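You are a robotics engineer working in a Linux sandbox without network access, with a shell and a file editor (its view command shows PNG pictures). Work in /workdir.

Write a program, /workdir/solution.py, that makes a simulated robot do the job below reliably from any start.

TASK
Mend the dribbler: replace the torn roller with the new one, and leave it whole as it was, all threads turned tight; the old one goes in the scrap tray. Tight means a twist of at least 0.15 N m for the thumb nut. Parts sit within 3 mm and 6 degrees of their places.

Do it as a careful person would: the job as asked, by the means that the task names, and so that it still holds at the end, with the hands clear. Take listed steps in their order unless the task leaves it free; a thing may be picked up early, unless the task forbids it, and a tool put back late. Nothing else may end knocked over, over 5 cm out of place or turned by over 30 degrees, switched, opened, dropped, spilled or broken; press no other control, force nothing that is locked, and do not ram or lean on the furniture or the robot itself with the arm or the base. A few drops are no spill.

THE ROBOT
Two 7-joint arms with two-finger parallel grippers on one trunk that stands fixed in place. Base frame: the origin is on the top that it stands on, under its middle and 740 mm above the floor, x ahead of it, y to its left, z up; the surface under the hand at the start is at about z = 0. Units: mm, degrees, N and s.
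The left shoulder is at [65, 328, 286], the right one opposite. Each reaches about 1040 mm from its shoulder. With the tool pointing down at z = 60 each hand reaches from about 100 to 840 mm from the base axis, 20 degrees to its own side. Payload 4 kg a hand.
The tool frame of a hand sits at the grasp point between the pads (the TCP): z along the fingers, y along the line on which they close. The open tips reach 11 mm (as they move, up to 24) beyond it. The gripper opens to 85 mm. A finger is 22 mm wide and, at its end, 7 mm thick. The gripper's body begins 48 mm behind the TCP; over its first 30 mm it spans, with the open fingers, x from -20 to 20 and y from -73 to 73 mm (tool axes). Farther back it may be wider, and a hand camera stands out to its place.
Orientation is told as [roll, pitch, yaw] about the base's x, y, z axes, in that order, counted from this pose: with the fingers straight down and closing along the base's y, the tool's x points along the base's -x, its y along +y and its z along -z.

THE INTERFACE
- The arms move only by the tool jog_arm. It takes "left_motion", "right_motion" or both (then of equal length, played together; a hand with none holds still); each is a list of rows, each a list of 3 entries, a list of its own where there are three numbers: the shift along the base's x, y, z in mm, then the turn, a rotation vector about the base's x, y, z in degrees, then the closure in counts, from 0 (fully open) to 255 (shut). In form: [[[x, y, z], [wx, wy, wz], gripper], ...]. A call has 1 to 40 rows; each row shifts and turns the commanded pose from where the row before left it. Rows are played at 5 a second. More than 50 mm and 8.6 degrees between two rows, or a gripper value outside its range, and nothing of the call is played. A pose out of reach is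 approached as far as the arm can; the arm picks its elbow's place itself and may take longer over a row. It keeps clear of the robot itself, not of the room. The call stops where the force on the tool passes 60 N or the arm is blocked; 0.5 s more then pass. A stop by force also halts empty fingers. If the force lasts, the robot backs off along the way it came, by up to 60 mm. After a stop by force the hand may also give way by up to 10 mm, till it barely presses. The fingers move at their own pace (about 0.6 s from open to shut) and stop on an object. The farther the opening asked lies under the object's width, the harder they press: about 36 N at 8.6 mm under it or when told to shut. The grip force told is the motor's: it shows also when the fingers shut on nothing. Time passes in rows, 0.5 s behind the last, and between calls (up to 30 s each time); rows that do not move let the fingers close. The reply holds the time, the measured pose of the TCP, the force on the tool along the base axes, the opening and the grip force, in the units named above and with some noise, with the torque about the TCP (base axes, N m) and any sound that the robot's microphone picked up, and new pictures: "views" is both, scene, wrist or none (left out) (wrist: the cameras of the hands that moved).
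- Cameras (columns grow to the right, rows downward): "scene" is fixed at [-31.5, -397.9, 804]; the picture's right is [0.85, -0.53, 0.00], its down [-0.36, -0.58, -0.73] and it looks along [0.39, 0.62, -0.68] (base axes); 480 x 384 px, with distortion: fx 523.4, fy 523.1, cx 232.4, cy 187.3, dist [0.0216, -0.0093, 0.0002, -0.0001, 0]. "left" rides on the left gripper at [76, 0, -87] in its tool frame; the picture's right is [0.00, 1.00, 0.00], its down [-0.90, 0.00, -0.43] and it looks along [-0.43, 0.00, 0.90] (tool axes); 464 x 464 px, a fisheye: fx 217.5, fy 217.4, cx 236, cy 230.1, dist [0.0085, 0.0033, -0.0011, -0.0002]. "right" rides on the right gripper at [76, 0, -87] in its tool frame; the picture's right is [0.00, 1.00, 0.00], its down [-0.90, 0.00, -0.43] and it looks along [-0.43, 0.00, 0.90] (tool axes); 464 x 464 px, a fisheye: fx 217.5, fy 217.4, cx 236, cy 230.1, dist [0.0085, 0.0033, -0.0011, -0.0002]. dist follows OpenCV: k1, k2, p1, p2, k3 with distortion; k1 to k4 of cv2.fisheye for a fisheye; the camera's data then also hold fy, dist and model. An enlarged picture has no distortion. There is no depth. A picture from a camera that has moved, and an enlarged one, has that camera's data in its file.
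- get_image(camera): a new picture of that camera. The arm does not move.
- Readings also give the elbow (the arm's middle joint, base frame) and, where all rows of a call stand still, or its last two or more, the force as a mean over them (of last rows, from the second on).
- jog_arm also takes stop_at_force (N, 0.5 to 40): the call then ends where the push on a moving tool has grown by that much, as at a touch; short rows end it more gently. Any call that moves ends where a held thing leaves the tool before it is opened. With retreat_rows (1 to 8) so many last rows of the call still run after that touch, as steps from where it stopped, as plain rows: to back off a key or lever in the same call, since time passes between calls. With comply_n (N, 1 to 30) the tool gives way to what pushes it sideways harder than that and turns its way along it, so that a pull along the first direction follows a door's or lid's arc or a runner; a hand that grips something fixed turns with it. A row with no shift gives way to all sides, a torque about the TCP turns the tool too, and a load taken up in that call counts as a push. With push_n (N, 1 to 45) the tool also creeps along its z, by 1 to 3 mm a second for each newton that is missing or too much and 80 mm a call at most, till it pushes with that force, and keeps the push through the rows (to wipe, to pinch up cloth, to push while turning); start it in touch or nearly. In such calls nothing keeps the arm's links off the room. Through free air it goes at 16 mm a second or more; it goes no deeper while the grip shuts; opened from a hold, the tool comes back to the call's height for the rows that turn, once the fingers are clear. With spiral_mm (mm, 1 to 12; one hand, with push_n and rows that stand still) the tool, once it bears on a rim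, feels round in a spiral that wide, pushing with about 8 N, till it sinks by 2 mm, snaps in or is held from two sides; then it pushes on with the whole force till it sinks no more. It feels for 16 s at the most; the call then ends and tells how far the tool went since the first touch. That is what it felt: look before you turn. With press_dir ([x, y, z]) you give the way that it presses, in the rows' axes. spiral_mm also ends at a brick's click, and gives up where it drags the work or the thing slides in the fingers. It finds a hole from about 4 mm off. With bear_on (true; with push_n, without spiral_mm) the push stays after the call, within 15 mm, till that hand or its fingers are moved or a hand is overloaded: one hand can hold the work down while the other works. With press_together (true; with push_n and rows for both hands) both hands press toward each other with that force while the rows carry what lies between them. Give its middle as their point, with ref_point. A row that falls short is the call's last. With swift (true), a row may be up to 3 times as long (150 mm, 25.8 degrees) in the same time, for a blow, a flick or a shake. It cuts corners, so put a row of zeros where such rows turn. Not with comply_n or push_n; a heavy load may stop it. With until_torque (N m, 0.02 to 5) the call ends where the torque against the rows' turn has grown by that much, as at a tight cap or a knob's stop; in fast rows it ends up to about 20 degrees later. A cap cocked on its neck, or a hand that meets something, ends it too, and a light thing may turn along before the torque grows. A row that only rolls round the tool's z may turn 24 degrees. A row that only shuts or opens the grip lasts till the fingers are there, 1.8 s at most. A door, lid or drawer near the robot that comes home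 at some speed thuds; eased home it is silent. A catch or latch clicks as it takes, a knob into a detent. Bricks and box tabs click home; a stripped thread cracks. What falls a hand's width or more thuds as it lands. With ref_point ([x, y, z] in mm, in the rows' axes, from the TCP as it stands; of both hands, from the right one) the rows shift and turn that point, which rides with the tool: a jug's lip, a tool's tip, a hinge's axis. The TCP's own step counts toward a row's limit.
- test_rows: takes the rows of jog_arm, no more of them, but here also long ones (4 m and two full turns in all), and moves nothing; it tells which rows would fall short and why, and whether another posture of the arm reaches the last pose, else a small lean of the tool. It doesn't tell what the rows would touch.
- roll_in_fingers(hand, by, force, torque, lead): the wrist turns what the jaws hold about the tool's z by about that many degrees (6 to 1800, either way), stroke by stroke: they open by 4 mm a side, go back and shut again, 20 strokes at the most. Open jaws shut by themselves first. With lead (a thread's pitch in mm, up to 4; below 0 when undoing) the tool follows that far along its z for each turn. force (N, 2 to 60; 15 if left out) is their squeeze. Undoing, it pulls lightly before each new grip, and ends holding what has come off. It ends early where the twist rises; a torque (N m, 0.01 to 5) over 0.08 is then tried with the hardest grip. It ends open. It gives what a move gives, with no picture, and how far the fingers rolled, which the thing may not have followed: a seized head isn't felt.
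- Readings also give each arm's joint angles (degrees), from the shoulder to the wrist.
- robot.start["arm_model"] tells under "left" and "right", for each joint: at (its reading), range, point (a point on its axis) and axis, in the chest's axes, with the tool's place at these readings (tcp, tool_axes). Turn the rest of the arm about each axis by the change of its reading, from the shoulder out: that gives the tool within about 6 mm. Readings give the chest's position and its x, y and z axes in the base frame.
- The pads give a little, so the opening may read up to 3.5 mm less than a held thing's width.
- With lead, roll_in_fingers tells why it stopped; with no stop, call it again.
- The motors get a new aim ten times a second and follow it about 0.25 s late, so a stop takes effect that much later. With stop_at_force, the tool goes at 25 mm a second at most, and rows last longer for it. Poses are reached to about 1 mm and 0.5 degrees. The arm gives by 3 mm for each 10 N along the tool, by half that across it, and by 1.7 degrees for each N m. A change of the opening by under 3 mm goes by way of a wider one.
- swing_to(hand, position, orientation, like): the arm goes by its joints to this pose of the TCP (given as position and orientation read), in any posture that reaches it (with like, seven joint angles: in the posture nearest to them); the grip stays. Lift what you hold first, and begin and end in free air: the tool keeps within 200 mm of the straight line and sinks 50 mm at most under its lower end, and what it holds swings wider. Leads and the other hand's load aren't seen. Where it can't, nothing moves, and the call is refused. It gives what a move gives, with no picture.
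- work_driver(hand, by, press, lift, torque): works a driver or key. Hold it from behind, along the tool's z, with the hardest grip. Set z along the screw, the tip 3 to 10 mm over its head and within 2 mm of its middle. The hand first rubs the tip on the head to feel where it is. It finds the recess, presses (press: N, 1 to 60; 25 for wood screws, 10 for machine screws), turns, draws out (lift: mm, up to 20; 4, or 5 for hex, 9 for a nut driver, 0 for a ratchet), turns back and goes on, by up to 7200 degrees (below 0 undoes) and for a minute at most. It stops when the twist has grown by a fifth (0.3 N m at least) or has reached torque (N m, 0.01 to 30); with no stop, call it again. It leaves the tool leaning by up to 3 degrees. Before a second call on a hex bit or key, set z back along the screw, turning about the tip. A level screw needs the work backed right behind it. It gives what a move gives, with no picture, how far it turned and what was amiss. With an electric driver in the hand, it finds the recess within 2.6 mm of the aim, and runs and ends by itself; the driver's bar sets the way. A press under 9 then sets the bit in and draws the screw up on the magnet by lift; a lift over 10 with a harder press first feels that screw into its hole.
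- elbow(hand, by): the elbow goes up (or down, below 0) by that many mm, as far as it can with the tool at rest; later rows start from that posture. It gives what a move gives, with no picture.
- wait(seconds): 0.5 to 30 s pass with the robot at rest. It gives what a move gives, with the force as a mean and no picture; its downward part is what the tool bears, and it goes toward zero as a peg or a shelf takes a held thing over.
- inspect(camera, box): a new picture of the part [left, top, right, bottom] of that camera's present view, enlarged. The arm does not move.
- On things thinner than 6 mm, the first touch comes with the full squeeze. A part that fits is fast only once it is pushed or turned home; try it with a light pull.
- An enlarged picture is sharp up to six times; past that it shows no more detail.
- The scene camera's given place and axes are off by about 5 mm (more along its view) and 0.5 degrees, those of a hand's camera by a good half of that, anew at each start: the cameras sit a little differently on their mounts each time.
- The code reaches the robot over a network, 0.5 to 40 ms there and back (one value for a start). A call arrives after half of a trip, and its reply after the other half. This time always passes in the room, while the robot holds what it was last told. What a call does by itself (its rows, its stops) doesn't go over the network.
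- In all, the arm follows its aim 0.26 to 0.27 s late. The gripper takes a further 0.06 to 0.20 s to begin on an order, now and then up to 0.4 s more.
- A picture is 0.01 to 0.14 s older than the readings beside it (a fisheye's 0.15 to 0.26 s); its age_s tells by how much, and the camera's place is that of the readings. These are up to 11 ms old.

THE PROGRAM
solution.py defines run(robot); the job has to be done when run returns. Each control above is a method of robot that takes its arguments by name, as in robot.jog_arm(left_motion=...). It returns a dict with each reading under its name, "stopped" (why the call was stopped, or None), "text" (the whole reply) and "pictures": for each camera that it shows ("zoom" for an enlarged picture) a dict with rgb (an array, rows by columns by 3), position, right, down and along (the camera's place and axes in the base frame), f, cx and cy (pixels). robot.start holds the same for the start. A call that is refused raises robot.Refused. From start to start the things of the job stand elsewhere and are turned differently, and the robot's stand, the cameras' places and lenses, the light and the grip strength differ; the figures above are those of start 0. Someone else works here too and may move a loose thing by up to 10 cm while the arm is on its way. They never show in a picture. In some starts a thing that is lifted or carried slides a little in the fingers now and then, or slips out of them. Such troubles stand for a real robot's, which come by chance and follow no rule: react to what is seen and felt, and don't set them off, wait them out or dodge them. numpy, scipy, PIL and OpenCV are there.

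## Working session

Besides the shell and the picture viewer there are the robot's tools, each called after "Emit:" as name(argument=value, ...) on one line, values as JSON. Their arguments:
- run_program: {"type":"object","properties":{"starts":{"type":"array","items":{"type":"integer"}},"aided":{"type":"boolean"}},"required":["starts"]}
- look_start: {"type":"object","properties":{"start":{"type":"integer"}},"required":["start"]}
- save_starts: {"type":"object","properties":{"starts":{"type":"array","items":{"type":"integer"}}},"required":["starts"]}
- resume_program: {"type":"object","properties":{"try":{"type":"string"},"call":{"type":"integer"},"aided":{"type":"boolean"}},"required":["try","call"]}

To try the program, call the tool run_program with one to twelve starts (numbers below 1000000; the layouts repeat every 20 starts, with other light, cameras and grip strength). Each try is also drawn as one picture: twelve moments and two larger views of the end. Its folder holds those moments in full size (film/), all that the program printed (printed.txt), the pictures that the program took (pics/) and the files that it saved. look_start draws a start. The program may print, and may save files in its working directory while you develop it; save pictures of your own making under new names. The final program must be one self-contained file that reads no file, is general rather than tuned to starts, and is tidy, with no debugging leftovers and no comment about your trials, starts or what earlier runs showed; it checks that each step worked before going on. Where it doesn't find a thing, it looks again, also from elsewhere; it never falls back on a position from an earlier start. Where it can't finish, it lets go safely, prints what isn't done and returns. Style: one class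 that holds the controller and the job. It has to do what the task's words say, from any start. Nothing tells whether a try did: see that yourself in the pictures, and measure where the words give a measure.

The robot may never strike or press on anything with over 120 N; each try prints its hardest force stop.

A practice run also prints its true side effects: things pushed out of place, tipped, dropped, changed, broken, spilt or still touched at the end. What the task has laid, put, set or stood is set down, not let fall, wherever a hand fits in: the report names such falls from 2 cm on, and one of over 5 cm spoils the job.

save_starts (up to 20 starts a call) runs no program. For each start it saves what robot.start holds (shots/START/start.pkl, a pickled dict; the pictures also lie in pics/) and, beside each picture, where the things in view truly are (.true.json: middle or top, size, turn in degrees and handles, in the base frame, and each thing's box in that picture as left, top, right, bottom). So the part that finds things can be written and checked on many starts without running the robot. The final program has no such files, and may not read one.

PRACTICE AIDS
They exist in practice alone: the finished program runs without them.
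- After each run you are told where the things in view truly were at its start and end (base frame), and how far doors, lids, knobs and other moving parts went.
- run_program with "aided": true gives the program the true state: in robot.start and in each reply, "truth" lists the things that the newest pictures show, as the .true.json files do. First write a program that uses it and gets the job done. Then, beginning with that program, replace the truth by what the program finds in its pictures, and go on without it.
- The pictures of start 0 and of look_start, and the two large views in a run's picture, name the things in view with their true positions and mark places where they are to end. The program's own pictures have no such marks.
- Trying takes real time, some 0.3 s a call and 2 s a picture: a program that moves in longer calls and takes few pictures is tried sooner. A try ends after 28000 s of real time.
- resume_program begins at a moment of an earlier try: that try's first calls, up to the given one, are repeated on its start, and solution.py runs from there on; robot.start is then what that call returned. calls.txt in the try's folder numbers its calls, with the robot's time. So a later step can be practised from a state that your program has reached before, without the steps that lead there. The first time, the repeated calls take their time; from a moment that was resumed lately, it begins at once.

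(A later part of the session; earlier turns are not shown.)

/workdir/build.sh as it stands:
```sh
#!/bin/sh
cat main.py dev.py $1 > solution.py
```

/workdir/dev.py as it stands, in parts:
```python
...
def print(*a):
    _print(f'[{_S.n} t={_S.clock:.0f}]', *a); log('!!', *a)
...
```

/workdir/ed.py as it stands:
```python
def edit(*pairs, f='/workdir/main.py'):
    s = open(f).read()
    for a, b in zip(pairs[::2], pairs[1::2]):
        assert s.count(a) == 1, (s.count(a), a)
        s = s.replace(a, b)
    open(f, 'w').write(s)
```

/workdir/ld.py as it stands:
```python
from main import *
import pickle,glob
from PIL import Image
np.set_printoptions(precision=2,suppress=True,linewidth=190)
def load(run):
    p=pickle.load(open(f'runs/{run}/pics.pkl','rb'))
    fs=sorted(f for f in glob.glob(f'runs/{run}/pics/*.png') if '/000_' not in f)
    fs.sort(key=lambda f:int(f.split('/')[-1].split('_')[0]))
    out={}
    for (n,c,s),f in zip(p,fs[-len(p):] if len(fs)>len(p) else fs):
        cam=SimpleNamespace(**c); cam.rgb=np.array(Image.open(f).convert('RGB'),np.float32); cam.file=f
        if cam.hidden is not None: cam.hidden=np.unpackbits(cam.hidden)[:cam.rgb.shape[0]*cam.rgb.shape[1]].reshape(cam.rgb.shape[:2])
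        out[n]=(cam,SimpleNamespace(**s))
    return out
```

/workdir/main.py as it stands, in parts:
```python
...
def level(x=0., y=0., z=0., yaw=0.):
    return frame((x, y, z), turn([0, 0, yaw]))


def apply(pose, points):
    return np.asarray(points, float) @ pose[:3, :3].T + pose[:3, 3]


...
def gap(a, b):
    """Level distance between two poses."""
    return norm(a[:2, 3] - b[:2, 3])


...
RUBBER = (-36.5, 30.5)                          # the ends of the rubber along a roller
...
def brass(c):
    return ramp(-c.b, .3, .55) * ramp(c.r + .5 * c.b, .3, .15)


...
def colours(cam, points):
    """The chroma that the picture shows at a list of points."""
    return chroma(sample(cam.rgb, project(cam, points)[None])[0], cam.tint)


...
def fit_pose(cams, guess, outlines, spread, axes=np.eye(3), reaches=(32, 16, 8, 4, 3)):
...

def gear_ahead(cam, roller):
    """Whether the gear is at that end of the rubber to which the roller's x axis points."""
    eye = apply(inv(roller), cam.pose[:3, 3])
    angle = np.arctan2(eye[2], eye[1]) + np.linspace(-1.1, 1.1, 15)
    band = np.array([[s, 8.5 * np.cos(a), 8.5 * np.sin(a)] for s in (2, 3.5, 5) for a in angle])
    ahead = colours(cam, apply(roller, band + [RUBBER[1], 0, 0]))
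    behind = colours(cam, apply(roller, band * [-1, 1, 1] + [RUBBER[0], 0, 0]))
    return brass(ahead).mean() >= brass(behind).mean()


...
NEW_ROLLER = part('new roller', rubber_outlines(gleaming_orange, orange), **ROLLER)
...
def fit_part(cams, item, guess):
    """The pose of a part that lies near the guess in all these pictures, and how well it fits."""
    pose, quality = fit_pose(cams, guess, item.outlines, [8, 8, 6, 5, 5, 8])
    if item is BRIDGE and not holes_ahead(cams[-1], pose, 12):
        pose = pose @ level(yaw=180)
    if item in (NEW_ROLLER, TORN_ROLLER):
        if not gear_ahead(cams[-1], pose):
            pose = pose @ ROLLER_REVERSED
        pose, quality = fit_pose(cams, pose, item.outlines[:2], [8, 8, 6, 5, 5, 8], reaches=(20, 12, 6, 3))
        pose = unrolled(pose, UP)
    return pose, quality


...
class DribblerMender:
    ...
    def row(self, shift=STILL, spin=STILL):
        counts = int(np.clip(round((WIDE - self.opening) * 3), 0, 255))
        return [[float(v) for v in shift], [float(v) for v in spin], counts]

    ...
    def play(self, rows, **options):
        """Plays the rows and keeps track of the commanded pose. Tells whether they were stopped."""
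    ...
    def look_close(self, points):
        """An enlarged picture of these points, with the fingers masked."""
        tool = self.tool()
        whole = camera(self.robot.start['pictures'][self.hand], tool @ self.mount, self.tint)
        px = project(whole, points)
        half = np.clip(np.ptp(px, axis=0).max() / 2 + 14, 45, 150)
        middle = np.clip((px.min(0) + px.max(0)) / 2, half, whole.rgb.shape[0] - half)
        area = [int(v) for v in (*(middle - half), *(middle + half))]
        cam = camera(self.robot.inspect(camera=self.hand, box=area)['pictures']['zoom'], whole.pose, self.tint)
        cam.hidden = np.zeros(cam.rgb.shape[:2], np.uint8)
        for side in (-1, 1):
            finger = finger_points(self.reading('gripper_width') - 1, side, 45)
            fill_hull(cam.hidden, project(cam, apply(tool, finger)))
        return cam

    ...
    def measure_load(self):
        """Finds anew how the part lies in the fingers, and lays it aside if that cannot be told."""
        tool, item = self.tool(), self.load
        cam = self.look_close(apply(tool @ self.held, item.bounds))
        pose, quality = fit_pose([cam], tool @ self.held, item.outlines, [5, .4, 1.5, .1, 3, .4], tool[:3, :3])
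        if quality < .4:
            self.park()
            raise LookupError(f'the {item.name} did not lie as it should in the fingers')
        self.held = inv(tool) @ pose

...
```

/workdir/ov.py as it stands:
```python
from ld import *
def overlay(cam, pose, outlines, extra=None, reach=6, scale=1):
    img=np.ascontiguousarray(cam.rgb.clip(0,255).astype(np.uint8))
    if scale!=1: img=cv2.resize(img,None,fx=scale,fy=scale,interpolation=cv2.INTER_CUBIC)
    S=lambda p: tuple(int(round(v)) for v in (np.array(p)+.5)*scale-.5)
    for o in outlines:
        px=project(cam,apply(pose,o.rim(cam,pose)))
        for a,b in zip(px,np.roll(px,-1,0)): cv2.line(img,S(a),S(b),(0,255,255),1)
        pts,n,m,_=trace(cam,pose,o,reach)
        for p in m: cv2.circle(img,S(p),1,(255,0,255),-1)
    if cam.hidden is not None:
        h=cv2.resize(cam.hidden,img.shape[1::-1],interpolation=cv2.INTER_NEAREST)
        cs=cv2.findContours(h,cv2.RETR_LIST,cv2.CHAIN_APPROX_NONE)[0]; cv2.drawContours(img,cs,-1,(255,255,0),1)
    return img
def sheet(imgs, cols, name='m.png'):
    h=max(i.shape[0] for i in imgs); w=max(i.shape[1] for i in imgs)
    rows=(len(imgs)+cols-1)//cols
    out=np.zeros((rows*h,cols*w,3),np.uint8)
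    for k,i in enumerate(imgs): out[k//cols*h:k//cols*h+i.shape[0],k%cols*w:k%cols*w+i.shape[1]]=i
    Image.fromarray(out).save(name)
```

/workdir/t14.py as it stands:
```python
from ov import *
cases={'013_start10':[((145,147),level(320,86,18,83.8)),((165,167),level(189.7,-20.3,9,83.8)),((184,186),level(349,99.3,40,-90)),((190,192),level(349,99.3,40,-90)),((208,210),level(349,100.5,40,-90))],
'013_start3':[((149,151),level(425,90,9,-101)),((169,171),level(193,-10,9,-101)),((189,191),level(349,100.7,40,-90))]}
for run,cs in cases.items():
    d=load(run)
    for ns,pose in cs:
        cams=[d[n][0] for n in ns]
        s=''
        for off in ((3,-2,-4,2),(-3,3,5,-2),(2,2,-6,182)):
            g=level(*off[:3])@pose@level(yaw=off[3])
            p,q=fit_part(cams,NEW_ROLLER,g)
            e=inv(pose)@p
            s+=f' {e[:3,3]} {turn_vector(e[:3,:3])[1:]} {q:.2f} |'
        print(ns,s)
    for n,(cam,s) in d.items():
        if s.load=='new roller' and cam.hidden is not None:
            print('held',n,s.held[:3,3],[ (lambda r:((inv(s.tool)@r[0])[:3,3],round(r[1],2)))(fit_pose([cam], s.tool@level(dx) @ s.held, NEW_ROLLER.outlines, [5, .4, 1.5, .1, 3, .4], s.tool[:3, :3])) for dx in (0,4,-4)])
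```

Emit:
run_program(starts=[2,12,10], aided=true)

```text
start 2: the program ran to its end; ended at 55 s after 64 calls; force stops 0; side effects: none; picture: runs/014_start2/film.png
truly, at the start (base frame, mm): new roller middle [382.0, 10.0, 9.0], turned 153.0 degrees; bearing bridge middle [325.0, -99.0, 58.0], turned -45.0 degrees; thumb nut middle [301.0, -58.0, 62.0], turned -45.0 degrees; thumb nut middle [366.0, -123.0, 62.0], turned -45.0 degrees; torn roller middle [318.0, -107.0, 40.0], turned -45.0 degrees; scrap top [552.0, -205.0, 4.0], turned -45.0 degrees; leaflet middle [424.0, 151.0, 133.0], turned -51.0 degrees; roller rest middle [417.0, -276.0, 6.0], turned -45.0 degrees; scrap tray middle [552.0, -205.0, 15.0], turned -45.0 degrees
truly, at the end (base frame, mm): new roller middle [382.0, 10.0, 9.0], turned 153.0 degrees; bearing bridge middle [325.0, -99.0, 58.0], turned -45.0 degrees; thumb nut middle [301.0, -58.0, 62.0], turned -45.0 degrees; thumb nut middle [366.0, -123.0, 62.0], turned -45.0 degrees; torn roller middle [318.0, -107.0, 40.0], turned -45.0 degrees; scrap top [552.0, -205.0, 4.0], turned -45.0 degrees; roller rest middle [417.0, -276.0, 6.0], turned -45.0 degrees; leaflet middle [424.0, 151.0, 133.0], turned -51.0 degrees; scrap tray middle [552.0, -205.0, 15.0], turned -45.0 degrees
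[18 t=25] 55 0 [ 0.59 55.38 -2.8 ] [-0.2, 0.0, -18.0] [-0.22 -0.18] 0.87
[20 t=26] 55 1 [ 0.4  55.44 -3.1 ] [-0.1, 0.0, -18.0] [ 0.07 -0.06] 0.87
[22 t=27] 55 2 [ 0.4  55.44 -3.1 ] [-0.2, 0.0, -18.0] [-0.14 -0.26] 0.87
[24 t=29] 0 0 [-0.55  1.04 -3.6 ] [-0.1, 0.0, -18.0] [ 0.34 -0.51] 0.7
[26 t=30] 0 1 [-0.49  1.23 -3.4 ] [-0.2, 0.0, -18.0] [ 0.09 -0.41] 0.71
[28 t=31] 0 2 [-0.49  1.23 -3.4 ] [-0.1, 0.0, -18.0] [ 0.22 -0.28] 0.71
[30 t=32] -55 0 [ -0.38 -54.45  -3.3 ] [-0.1, -0.1, -18.0] [0.17 0.02] 0.8
[32 t=34] -55 1 [ -0.32 -54.26  -3.1 ] [-0.2, 0.0, -18.0] [ 0.36 -0.29] 0.79
[34 t=35] -55 2 [ -0.32 -54.26  -3.2 ] [-0.2, 0.0, -18.0] [ 0.39 -0.3 ] 0.8
[36 t=36] 0 0 [ 0.25 -0.06 -2.1 ] [-0.2, 0.0, -18.0] [-0.29 -0.61] 0.71
[38 t=37] 0 1 [ 0.16 -0.34 -2.3 ] [-0.1, 0.0, -18.0] [-0.11 -0.44] 0.71
[40 t=38] 0 2 [ 0.25 -0.37 -2.2 ] [-0.2, 0.0, -18.0] [-0.03 -0.59] 0.7
[42 t=42] 55 0 [-0.19 55.02 -2.8 ] [0.0, 0.1, -118.0] [ 0.54 -0.17] 0.66
[44 t=43] 55 1 [-0.28 54.84 -2.7 ] [0.0, 0.1, -117.9] [ 0.46 -0.17] 0.66
[46 t=44] 55 2 [-0.28 54.84 -2.7 ] [0.0, 0.1, -117.9] [ 0.46 -0.15] 0.66
[48 t=46] 0 0 [-0.08 -1.04 -1.9 ] [0.0, 0.1, -117.9] [ 0.34 -0.45] 0.61
[50 t=47] 0 1 [-0.16 -0.77 -1.7 ] [0.0, 0.1, -117.9] [ 0.09 -0.23] 0.62
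[52 t=48] 0 2 [-0.16 -0.77 -1.8 ] [0.0, 0.1, -117.9] [ 0.04 -0.26] 0.62
[54 t=49] -55 0 [ -0.04 -54.68  -3.2 ] [0.1, 0.1, -118.4] [-0.02  1.43] 0.79
[56 t=50] -55 1 [ -0.54 -54.98  -3.2 ] [0.1, 0.1, -118.4] [-0.26  0.55] 0.81
[58 t=52] -55 2 [ -0.54 -54.98  -3.1 ] [0.1, 0.1, -118.4] [-0.2  0.5] 0.81
[60 t=53] 0 0 [-1.34 -1.28 -2.6 ] [0.1, 0.1, -118.4] [-0.05 -0.11] 0.6
[62 t=54] 0 1 [-1.25 -1.55 -2.9 ] [0.1, 0.1, -118.4] [-0.06 -0.22] 0.6
[64 t=55] 0 2 [-1.25 -1.55 -2.8 ] [0.1, 0.1, -118.4] [-0.02 -0.2 ] 0.6

start 12: the program ran to its end; ended at 53 s after 64 calls; force stops 0; side effects: none; picture: runs/014_start12/film.png
truly, at the start (base frame, mm): new roller middle [493.0, -121.0, 9.0], turned 166.0 degrees; bearing bridge middle [361.0, -134.0, 58.0], turned -45.0 degrees; thumb nut middle [337.0, -93.0, 62.0], turned -45.0 degrees; thumb nut middle [402.0, -158.0, 62.0], turned -45.0 degrees; torn roller middle [353.0, -142.0, 40.0], turned -45.0 degrees; scrap top [587.0, -240.0, 4.0], turned -45.0 degrees; leaflet middle [468.0, 117.0, 133.0], turned -44.0 degrees; roller rest middle [453.0, -311.0, 6.0], turned -45.0 degrees; scrap tray middle [587.0, -240.0, 15.0], turned -45.0 degrees
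truly, at the end (base frame, mm): new roller middle [493.0, -121.0, 9.0], turned 166.0 degrees; bearing bridge middle [361.0, -134.0, 58.0], turned -45.0 degrees; thumb nut middle [337.0, -93.0, 62.0], turned -45.0 degrees; thumb nut middle [402.0, -158.0, 62.0], turned -45.0 degrees; torn roller middle [353.0, -142.0, 40.0], turned -45.0 degrees; scrap top [587.0, -240.0, 4.0], turned -45.0 degrees; roller rest middle [453.0, -311.0, 6.0], turned -45.0 degrees; leaflet middle [468.0, 117.0, 133.0], turned -44.0 degrees; scrap tray middle [587.0, -240.0, 15.0], turned -45.0 degrees
[18 t=24] 55 0 [ 0.1  55.22 -3.2 ] [-0.1, -0.3, -26.2] [ 0.04 -0.13] 0.98
[20 t=25] 55 1 [ 0.05 55.13 -3.2 ] [0.0, -0.3, -26.1] [-0.1   0.28] 0.99
[22 t=26] 55 2 [ 0.14 55.09 -3.2 ] [0.0, -0.3, -26.1] [-0.08  0.23] 0.99
[24 t=27] 0 0 [ 0.01  0.17 -2.7 ] [-0.1, 0.1, -26.1] [ 0.35 -0.59] 0.71
[26 t=28] 0 1 [ 0.05  0.03 -2.7 ] [-0.1, 0.1, -26.1] [-0.43 -0.27] 0.71
[28 t=29] 0 2 [-0.04  0.08 -2.7 ] [-0.1, 0.1, -26.1] [-0.49 -0.24] 0.71
[30 t=30] -55 0 [ -0.18 -54.17  -2.5 ] [0.1, 0.0, -26.1] [0.64 0.27] 0.85
[32 t=32] -55 1 [  0.09 -54.08  -2.4 ] [0.1, 0.0, -26.1] [-0.31 -0.15] 0.85
[34 t=33] -55 2 [ -0.   -54.04  -2.5 ] [0.1, 0.0, -26.1] [-0.42 -0.12] 0.85
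[36 t=34] 0 0 [ 0.1 -0.1 -2.8] [0.0, 0.0, -26.1] [-0.6 -0.1] 0.71
[38 t=35] 0 1 [ 0.06 -0.19 -2.9 ] [0.1, 0.0, -26.1] [-0.7 -0.2] 0.71
[40 t=36] 0 2 [ 0.06 -0.19 -2.8 ] [0.1, 0.0, -26.1] [-0.66 -0.17] 0.71
[42 t=40] 55 0 [ 0.28 55.17 -2.8 ] [0.0, 0.0, -125.9] [0.29 0.3 ] 0.68
[44 t=41] 55 1 [ 0.19 55.23 -3.  ] [0.0, 0.0, -125.8] [0.23 0.22] 0.67
[46 t=42] 55 2 [ 0.19 55.23 -2.9 ] [0.0, 0.0, -125.8] [0.28 0.27] 0.68
[48 t=43] 0 0 [-0.78 -1.33 -3.7 ] [0.1, 0.0, -125.8] [ 0.06 -0.03] 0.57
[50 t=44] 0 1 [-0.8  -1.19 -3.4 ] [0.0, 0.0, -125.8] [ 0.12 -0.1 ] 0.57
[52 t=46] 0 2 [-0.8  -1.19 -3.5 ] [0.0, 0.0, -125.8] [ 0.06 -0.11] 0.58
[54 t=47] -55 0 [ -0.21 -55.43  -3.  ] [0.0, 0.0, -125.8] [0.2 0.5] 0.78
[56 t=48] -55 1 [ -0.17 -55.21  -2.9 ] [0.0, 0.0, -125.8] [0.07 0.42] 0.79
[58 t=49] -55 2 [ -0.17 -55.21  -2.9 ] [0.0, 0.0, -125.8] [0.07 0.39] 0.79
[60 t=50] 0 0 [-0.37 -0.26 -2.8 ] [0.0, 0.0, -126.3] [ 0.1  -0.04] 0.57
[62 t=51] 0 1 [-0.33 -0.54 -2.8 ] [0.1, 0.0, -126.3] [0.15 0.16] 0.57
[64 t=52] 0 2 [-0.33 -0.54 -2.8 ] [0.1, 0.0, -126.3] [0.16 0.16] 0.57

start 10: the program ran to its end; ended at 62 s after 66 calls; force stops 0; side effects: none; picture: runs/014_start10/film.png
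truly, at the start (base frame, mm): new roller middle [320.0, 86.0, 18.0], turned 84.0 degrees; bearing bridge middle [360.0, 100.0, 58.0], turned -90.0 degrees; thumb nut middle [372.0, 146.0, 62.0], turned -90.0 degrees; thumb nut middle [372.0, 54.0, 62.0], turned -90.0 degrees; torn roller middle [349.0, 100.0, 40.0], turned -90.0 degrees; scrap top [445.0, -135.0, 4.0], turned -90.0 degrees; leaflet middle [534.0, 278.0, 133.0], turned -87.0 degrees; roller rest middle [300.0, -90.0, 6.0], turned -90.0 degrees; scrap tray middle [445.0, -135.0, 15.0], turned -90.0 degrees
truly, at the end (base frame, mm): new roller middle [320.0, 86.0, 18.0], turned 84.0 degrees; bearing bridge middle [360.0, 100.0, 58.0], turned -90.0 degrees; thumb nut middle [372.0, 146.0, 62.0], turned -90.0 degrees; thumb nut middle [372.0, 54.0, 62.0], turned -90.0 degrees; torn roller middle [349.0, 100.0, 40.0], turned -90.0 degrees; scrap top [445.0, -135.0, 4.0], turned -90.0 degrees; roller rest middle [300.0, -90.0, 6.0], turned -90.0 degrees; leaflet middle [534.0, 278.0, 133.0], turned -87.0 degrees; scrap tray middle [445.0, -135.0, 15.0], turned -90.0 degrees
[19 t=30] 55 0 [-2.6  53.51 -1.  ] [0.0, 0.0, -4.4] [ 0.64 -0.79] 0.7
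[21 t=31] 55 1 [-2.67 53.92 -2.3 ] [0.0, 0.0, -4.5] [ 0.07 -0.59] 0.69
[23 t=32] 55 2 [-2.67 53.92 -2.2 ] [0.0, 0.0, -4.5] [ 0.05 -0.52] 0.7
[25 t=34] 0 0 [-0.92 -0.67 -3.7 ] [0.1, 0.0, -4.5] [ 0.07 -0.37] 0.85
[27 t=35] 0 1 [-0.82 -0.68 -3.2 ] [0.0, 0.0, -4.5] [-0.23 -0.12] 0.87
[29 t=36] 0 2 [-0.92 -0.67 -3.3 ] [0.0, 0.0, -4.5] [-0.33 -0.12] 0.87
[32 t=39] -55 0 [ -1.64 -56.08  -3.3 ] [0.0, 0.0, -4.5] [ 0.1 -0.1] 0.69
[34 t=40] -55 1 [ -1.54 -56.08  -3.  ] [0.0, 0.0, -4.5] [-0.25 -0.04] 0.69
[36 t=42] -55 2 [ -1.54 -56.08  -3.1 ] [0.0, 0.0, -4.5] [-0.25 -0.04] 0.68
[38 t=43] 0 0 [-1.78 -0.1  -1.8 ] [0.0, 0.0, -4.5] [0.08 0.45] 0.86
[40 t=44] 0 1 [-1.89 -0.2  -1.8 ] [0.0, 0.0, -4.5] [-0.25 -0.01] 0.86
[42 t=45] 0 2 [-1.89 -0.2  -1.8 ] [0.0, 0.0, -4.5] [-0.25 -0.05] 0.86
[44 t=49] 55 0 [ 0.49 55.28 -2.7 ] [-0.1, 0.0, -104.5] [ 0.99 -0.78] 0.72
[46 t=50] 55 1 [ 0.54 55.47 -3.  ] [0.0, 0.1, -104.4] [0.01 0.05] 0.71
[48 t=51] 55 2 [ 0.54 55.47 -3.  ] [0.0, 0.0, -104.4] [0.01 0.04] 0.71
[50 t=52] 0 0 [ 0.82  2.13 -2.4 ] [0.0, 0.1, -104.4] [-0.28 -0.05] 0.82
[52 t=53] 0 1 [ 0.74  2.25 -2.1 ] [0.0, 0.0, -104.4] [-0.42  0.09] 0.82
[54 t=54] 0 2 [ 0.74  2.25 -2.1 ] [0.0, 0.0, -104.4] [-0.38  0.08] 0.82
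[56 t=56] -55 0 [ -0.72 -54.25  -1.9 ] [0.0, 0.1, -104.4] [-0.09 -0.35] 0.79
[58 t=57] -55 1 [ -0.84 -53.91  -1.6 ] [0.0, 0.0, -104.4] [-0.04 -0.15] 0.8
[60 t=58] -55 2 [ -0.84 -53.91  -1.6 ] [0.0, 0.0, -104.4] [-0.05 -0.18] 0.8
[62 t=59] 0 0 [ 0.13  0.66 -1.8 ] [-0.1, 0.0, -104.4] [-0.2  -0.22] 0.82
[64 t=60] 0 1 [ 0.2   0.54 -2.1 ] [0.0, 0.1, -104.4] [-0.03 -0.08] 0.83
[66 t=62] 0 2 [ 0.1   0.56 -2.  ] [0.0, 0.0, -104.4] [-0.28 -0.02] 0.82
```

```bash
cd /workdir && cat > t15.py <<'EOF'
from ov import *
import main
cases={'013_start10':[((145,147),level(320,86,18,83.8)),((165,167),level(189.7,-20.3,9,83.8)),((184,186),level(349,99.3,40,-90)),((190,192),level(349,99.3,40,-90)),((208,210),level(349,100.5,40,-90))],
'013_start3':[((149,151),level(425,90,9,-101)),((169,171),level(193,-10,9,-101)),((189,191),level(349,100.7,40,-90))]}
def bands(cam, roller):
    eye = apply(inv(roller), cam.pose[:3, 3])
    angle = np.arctan2(eye[2], eye[1]) + np.linspace(-1.1, 1.1, 15)
    band = np.array([[s, 8.5 * np.cos(a), 8.5 * np.sin(a)] for s in (2, 3.5, 5) for a in angle])
    ahead = colours(cam, apply(roller, band + [RUBBER[1], 0, 0]))
    behind = colours(cam, apply(roller, band * [-1, 1, 1] + [RUBBER[0], 0, 0]))
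    return ' '.join(f'[br {brass(c).mean():.2f} b {np.median(c.b):.2f} r {np.median(c.r):.2f} rough {np.abs(np.diff(c.light.reshape(3,-1),axis=1)).mean():.2f}]' for c in (ahead,behind))
for run,cs in cases.items():
    d=load(run)
    for ns,pose in cs:
        cams=[d[n][0] for n in ns]
        for off in ((3,-2,-4,2),(2,2,-6,182)):
            g=level(*off[:3])@pose@level(yaw=off[3])
            p,q=fit_pose(cams,g,NEW_ROLLER.outlines,[8,8,6,5,5,8])
            print(ns,(inv(pose)@p)[:3,3],round(q,2),bands(cams[0],p),'|',bands(cams[1],p))
EOF
python3 t15.py
```

```text
(145, 147) [ 0.03  0.12 -1.11] 0.88 [br 0.67 b -0.81 r 0.54 rough 0.14] [br 0.00 b -0.12 r 0.39 rough 0.22] | [br 0.94 b -0.94 r 0.61 rough 0.28] [br 0.00 b 0.00 r 0.37 rough 0.16]
(145, 147) [ 0.05  0.14 -0.93] 0.77 [br 0.00 b -0.76 r 0.84 rough 0.04] [br 0.00 b -0.24 r 0.49 rough 0.22] | [br 0.00 b -0.56 r 0.76 rough 0.14] [br 0.00 b -0.12 r 0.44 rough 0.20]
(165, 167) [-0.02 -0.03 -2.56] 0.85 [br 0.67 b -0.81 r 0.52 rough 0.10] [br 0.00 b 0.04 r 0.24 rough 0.22] | [br 0.99 b -1.03 r 0.63 rough 0.24] [br 0.01 b 0.03 r 0.21 rough 0.15]
(165, 167) [-8.96  0.07 -2.79] 0.84 [br 0.00 b 0.06 r 0.23 rough 0.20] [br 0.37 b -0.63 r 0.52 rough 0.11] | [br 0.00 b 0.05 r 0.08 rough 0.16] [br 0.52 b -0.84 r 0.69 rough 0.17]
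(184, 186) [-0.62  0.78 -3.06] 0.93 [br 0.99 b -1.02 r 0.61 rough 0.12] [br 0.00 b 0.09 r 0.31 rough 0.24] | [br 1.00 b -1.01 r 0.61 rough 0.15] [br 0.00 b 0.25 r 0.30 rough 0.24]
(184, 186) [-9.1   0.89 -3.77] 0.87 [br 0.00 b 0.09 r 0.30 rough 0.25] [br 0.41 b -0.84 r 0.72 rough 0.17] | [br 0.00 b 0.22 r 0.30 rough 0.29] [br 0.42 b -0.82 r 0.70 rough 0.17]
(190, 192) [ 3.93 -0.21 -2.04] 0.75 [br 0.37 b 0.01 r 0.42 rough 0.14] [br 0.00 b -0.31 r 0.54 rough 0.04] | [br 0.98 b -0.90 r 0.51 rough 0.10] [br 0.00 b -0.82 r 0.97 rough 0.04]
(190, 192) [-7.27 -0.15 -0.26] 0.73 [br 0.00 b 0.04 r 0.35 rough 0.23] [br 0.35 b -0.26 r 0.38 rough 0.15] | [br 0.00 b -0.00 r 0.39 rough 0.41] [br 0.97 b -0.85 r 0.51 rough 0.11]
(208, 210) [ 2.4   0.23 -0.69] 0.85 [br 0.27 b 0.05 r 0.38 rough 0.16] [br 0.00 b -0.14 r 0.55 rough 0.21] | [br 0.37 b -0.29 r 0.43 rough 0.14] [br 0.00 b -0.09 r 0.67 rough 0.14]
(208, 210) [-6.12  0.25 -0.65] 0.89 [br 0.00 b -0.00 r 0.38 rough 0.29] [br 0.40 b -0.00 r 0.40 rough 0.15] | [br 0.00 b -0.03 r 0.43 rough 0.27] [br 0.69 b -0.79 r 0.49 rough 0.10]
(149, 151) [ 1.32 -0.27 -2.1 ] 0.93 [br 0.06 b 0.08 r 0.28 rough 0.21] [br 0.00 b -0.20 r 0.54 rough 0.17] | [br 0.66 b -0.78 r 0.51 rough 0.17] [br 0.00 b -0.31 r 0.78 rough 0.17]
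(149, 151) [-6.08 -0.23 -1.96] 0.91 [br 0.00 b -0.01 r 0.23 rough 0.20] [br 0.00 b 0.08 r 0.26 rough 0.25] | [br 0.00 b -0.06 r 0.28 rough 0.29] [br 0.64 b -0.82 r 0.52 rough 0.14]
(169, 171) [ 0.79 -0.16  0.03] 0.88 [br 0.64 b -0.73 r 0.45 rough 0.10] [br 0.00 b -0.05 r 0.35 rough 0.23] | [br 0.75 b -0.77 r 0.41 rough 0.15] [br 0.00 b -0.12 r 0.52 rough 0.23]
(169, 171) [-6.75 -0.08  0.18] 0.87 [br 0.00 b 0.03 r 0.20 rough 0.25] [br 0.61 b -0.72 r 0.45 rough 0.10] | [br 0.00 b -0.02 r 0.14 rough 0.33] [br 0.77 b -0.86 r 0.45 rough 0.16]
(189, 191) [ 3.07 -0.2  -0.04] 0.83 [br 0.11 b 0.06 r 0.34 rough 0.34] [br 0.00 b -0.25 r 0.69 rough 0.14] | [br 0.33 b -0.23 r 0.49 rough 0.32] [br 0.00 b -0.25 r 0.92 rough 0.12]
(189, 191) [-6.22 -0.22 -0.07] 0.88 [br 0.00 b -0.04 r 0.43 rough 0.35] [br 0.36 b 0.01 r 0.36 rough 0.18] | [br 0.00 b -0.03 r 0.44 rough 0.31] [br 0.85 b -0.94 r 0.55 rough 0.18]
```

```bash
cd /workdir && cat > e1.py <<'EOF'
from ed import edit
edit('''def gear_ahead(cam, roller):
    """Whether the gear is at that end of the rubber to which the roller's x axis points."""
    eye = apply(inv(roller), cam.pose[:3, 3])
    angle = np.arctan2(eye[2], eye[1]) + np.linspace(-1.1, 1.1, 15)
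    band = np.array([[s, 8.5 * np.cos(a), 8.5 * np.sin(a)] for s in (2, 3.5, 5) for a in angle])
''','''def gear_ahead(cam, roller):
    """How much more brass there is at the end of the rubber to which the x axis points than at the other."""
    eye = apply(inv(roller), cam.pose[:3, 3])
    angle = np.arctan2(eye[2], eye[1]) + np.linspace(-1, 1, 15)
    band = np.array([[s, 8.5 * np.cos(a), 8.5 * np.sin(a)] for s in range(-6, 15) for a in angle])
''',
'''    return brass(ahead).mean() >= brass(behind).mean()''','''    return brass(ahead).mean() - brass(behind).mean()''',
'''        if not gear_ahead(cams[-1], pose):''','''        if sum(gear_ahead(cam, pose) for cam in cams) < 0:''',
'''        """An enlarged picture of these points, with the fingers masked."""
        tool = self.tool()''','''        """An enlarged picture of these points, taken with the arm at rest, with the fingers masked."""
        self.play([self.row()] * 2)
        tool = self.tool()''',
f='main.py')
EOF
python3 e1.py; sed -i 's/^cases=/import main\n_g=main.gear_ahead\ndef g(c,r):\n    v=_g(c,r); print(round(float(v),2),end=" "); return v\nmain.gear_ahead=g\ncases=/' t14.py; python3 t14.py | grep -v held
```

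```text
0.24 0.27 0.23 0.27 -0.23 -0.27 (145, 147)  [-0.22  0.13 -1.02] [0.73 0.07] 0.91 | [-0.2   0.13 -1.  ] [0.74 0.05] 0.92 | [ 8.61  0.15 -1.09] [ 1.05 -0.04] 0.83 |
0.25 0.33 0.24 0.33 -0.24 -0.33 (165, 167)  [ 0.57 -0.03 -2.6 ] [-0.29 -0.38] 0.91 | [ 0.6  -0.03 -2.62] [-0.29 -0.37] 0.92 | [ 0.6  -0.03 -2.63] [-0.29 -0.37] 0.92 |
0.24 0.25 0.25 0.25 -0.27 -0.27 (184, 186)  [-0.05  0.79 -3.07] [-0.07 -0.19] 0.94 | [-0.03  0.76 -2.76] [-0.03 -0.19] 0.93 | [-0.05  0.79 -3.05] [-0.06 -0.18] 0.94 |
0.11 0.33 0.11 0.34 -0.1 -0.28 (190, 192)  [-0.34 -0.16 -0.4 ] [ 0.47 -0.19] 0.77 | [-0.5  -0.16 -0.39] [ 0.43 -0.18] 0.77 | [-0.68 -0.16 -0.31] [-0.28 -0.14] 0.77 |
0.11 0.19 0.12 0.19 -0.11 -0.19 (208, 210)  [-0.25  0.24 -0.67] [ 0.27 -0.13] 0.92 | [-0.25  0.24 -0.67] [ 0.27 -0.13] 0.92 | [-0.25  0.23 -0.67] [ 0.27 -0.13] 0.92 |
0.01 0.16 0.01 0.16 -0.01 -0.16 (149, 151)  [ 1.09 -0.26 -2.03] [-0.35 -0.18] 1.00 | [ 1.   -0.26 -2.  ] [-0.39 -0.18] 0.99 | [ 1.03 -0.25 -2.02] [-0.43 -0.16] 1.00 |
0.19 0.23 0.19 0.24 -0.18 -0.23 (169, 171)  [-0.01 -0.12  0.2 ] [ 0.09 -0.31] 0.92 | [ 0.01 -0.12  0.18] [ 0.11 -0.32] 0.92 | [-0.02 -0.12  0.2 ] [ 0.07 -0.31] 0.92 |
0.11 0.22 0.11 0.22 -0.1 -0.22 (189, 191)  [-0.5  -0.21 -0.05] [-0.04  0.11] 0.93 | [-0.4  -0.21 -0.06] [-0.   0.1] 0.92 | [-0.56 -0.21 -0.05] [-0.06  0.11] 0.93 |
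```

```bash
cd /workdir && cat > e1.py <<'EOF'
from ed import edit
edit('''def gear_ahead(cam, roller):''','''def best_fit(cams, guess, outlines, spread, axes=np.eye(3)):
    """The best of three fits that begin at different places along the part's x axis."""
    fits = [fit_pose(cams, guess @ level(shift), outlines, spread, axes) for shift in (0, -7, 7)]
    return max(fits, key=lambda found: found[1] - gap(found[0], guess) / 400)


def gear_ahead(cam, roller):''',
'''    pose, quality = fit_pose(cams, guess, item.outlines, [8, 8, 6, 5, 5, 8])''','''    pose, quality = best_fit(cams, guess, item.outlines, [8, 8, 6, 5, 5, 8])''',
'''        pose, quality = fit_pose([cam], tool @ self.held, item.outlines,''','''        pose, quality = best_fit([cam], tool @ self.held, item.outlines,''',
f='main.py')
EOF
python3 e1.py; sed -i 's/(fit_pose(\[cam\], s.tool@level(dx)/(best_fit([cam], s.tool@level(dx)/; s/in (0,4,-4)/in (0,9,-9)/' t14.py; time python3 t14.py
```

```text
0.22 0.28 0.22 0.28 -0.22 -0.28 (145, 147)  [ 0.06  0.13 -0.97] [0.72 0.03] 0.90 | [-0.05  0.13 -1.01] [0.76 0.06] 0.89 | [-0.57  0.13 -1.03] [0.79 0.07] 0.92 |
0.24 0.32 0.24 0.33 -0.24 -0.32 (165, 167)  [ 0.62 -0.03 -2.62] [-0.3  -0.38] 0.92 | [ 0.61 -0.03 -2.62] [-0.29 -0.38] 0.92 | [ 0.61 -0.03 -2.63] [-0.3  -0.38] 0.91 |
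0.25 0.25 0.24 0.25 -0.27 -0.28 (184, 186)  [-0.03  0.75 -2.72] [-0.03 -0.17] 0.93 | [-0.1   0.79 -2.95] [ 0.2 -0.2] 0.94 | [-0.11  0.78 -2.89] [ 0.14 -0.18] 0.94 |
0.11 0.33 0.11 0.33 -0.1 -0.28 (190, 192)  [-0.41 -0.15 -0.39] [ 0.47 -0.18] 0.78 | [-0.34 -0.16 -0.4 ] [ 0.47 -0.19] 0.77 | [-0.68 -0.16 -0.31] [-0.28 -0.14] 0.77 |
0.11 0.19 0.11 0.19 -0.11 -0.19 (208, 210)  [-0.25  0.24 -0.67] [ 0.27 -0.13] 0.92 | [-0.16  0.24 -0.67] [ 0.3  -0.14] 0.93 | [-0.26  0.23 -0.67] [ 0.27 -0.13] 0.92 |
held 156 [-15.43   0.    19.51] [(array([-17.04,   0.31,  19.71]), np.float64(0.97)), (array([-16.94,   0.26,  19.36]), np.float64(0.95)), (array([-17.13,   0.33,  19.74]), np.float64(0.97))]
held 176 [-0.22  0.   20.52] [(array([ 0.01, -0.01, 18.53]), np.float64(0.84)), (array([ 0.09, -0.02, 18.41]), np.float64(0.84)), (array([-0.01, -0.01, 18.54]), np.float64(0.84))]
held 201 [-0.08  0.   16.83] [(array([ 2.79, -0.03, 15.99]), np.float64(0.81)), (array([ 2.8 , -0.02, 15.97]), np.float64(0.82)), (array([ 2.8 , -0.02, 15.98]), np.float64(0.81))]
0.01 0.15 0.01 0.16 -0.01 -0.16 (149, 151)  [ 1.07 -0.26 -2.02] [-0.36 -0.18] 1.00 | [ 1.   -0.26 -2.  ] [-0.39 -0.18] 0.99 | [ 0.9  -0.26 -2.02] [-0.46 -0.17] 0.99 |
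0.19 0.23 0.19 0.24 -0.18 -0.23 (169, 171)  [-0.   -0.12  0.18] [ 0.08 -0.31] 0.92 | [ 0.01 -0.12  0.18] [ 0.11 -0.32] 0.92 | [-0.01 -0.12  0.21] [ 0.07 -0.31] 0.92 |
0.11 0.22 0.11 0.22 -0.1 -0.22 (189, 191)  [-0.52 -0.21 -0.05] [-0.05  0.11] 0.93 | [-0.41 -0.21 -0.06] [-0.02  0.11] 0.92 | [-0.56 -0.21 -0.05] [-0.06  0.11] 0.93 |
held 160 [-22.68   0.    20.32] [(array([-22.15,   0.33,  18.7 ]), np.float64(0.62)), (array([-22.18,   0.34,  18.73]), np.float64(0.62)), (array([-23.51,   0.35,  20.13]), np.float64(0.43))]
held 180 [-1.06  0.   15.99] [(array([-0.62,  0.4 , 16.31]), np.float64(0.77)), (array([-0.62,  0.4 , 16.3 ]), np.float64(0.78)), (array([-0.62,  0.41, 16.27]), np.float64(0.77))]
real	0m35.243s
user	0m28.051s
sys	0m0.537s
```

```bash
cd /workdir && ./build.sh && python3 -c "import solution" && rm -f log.txt
```

```text
(no output)
```

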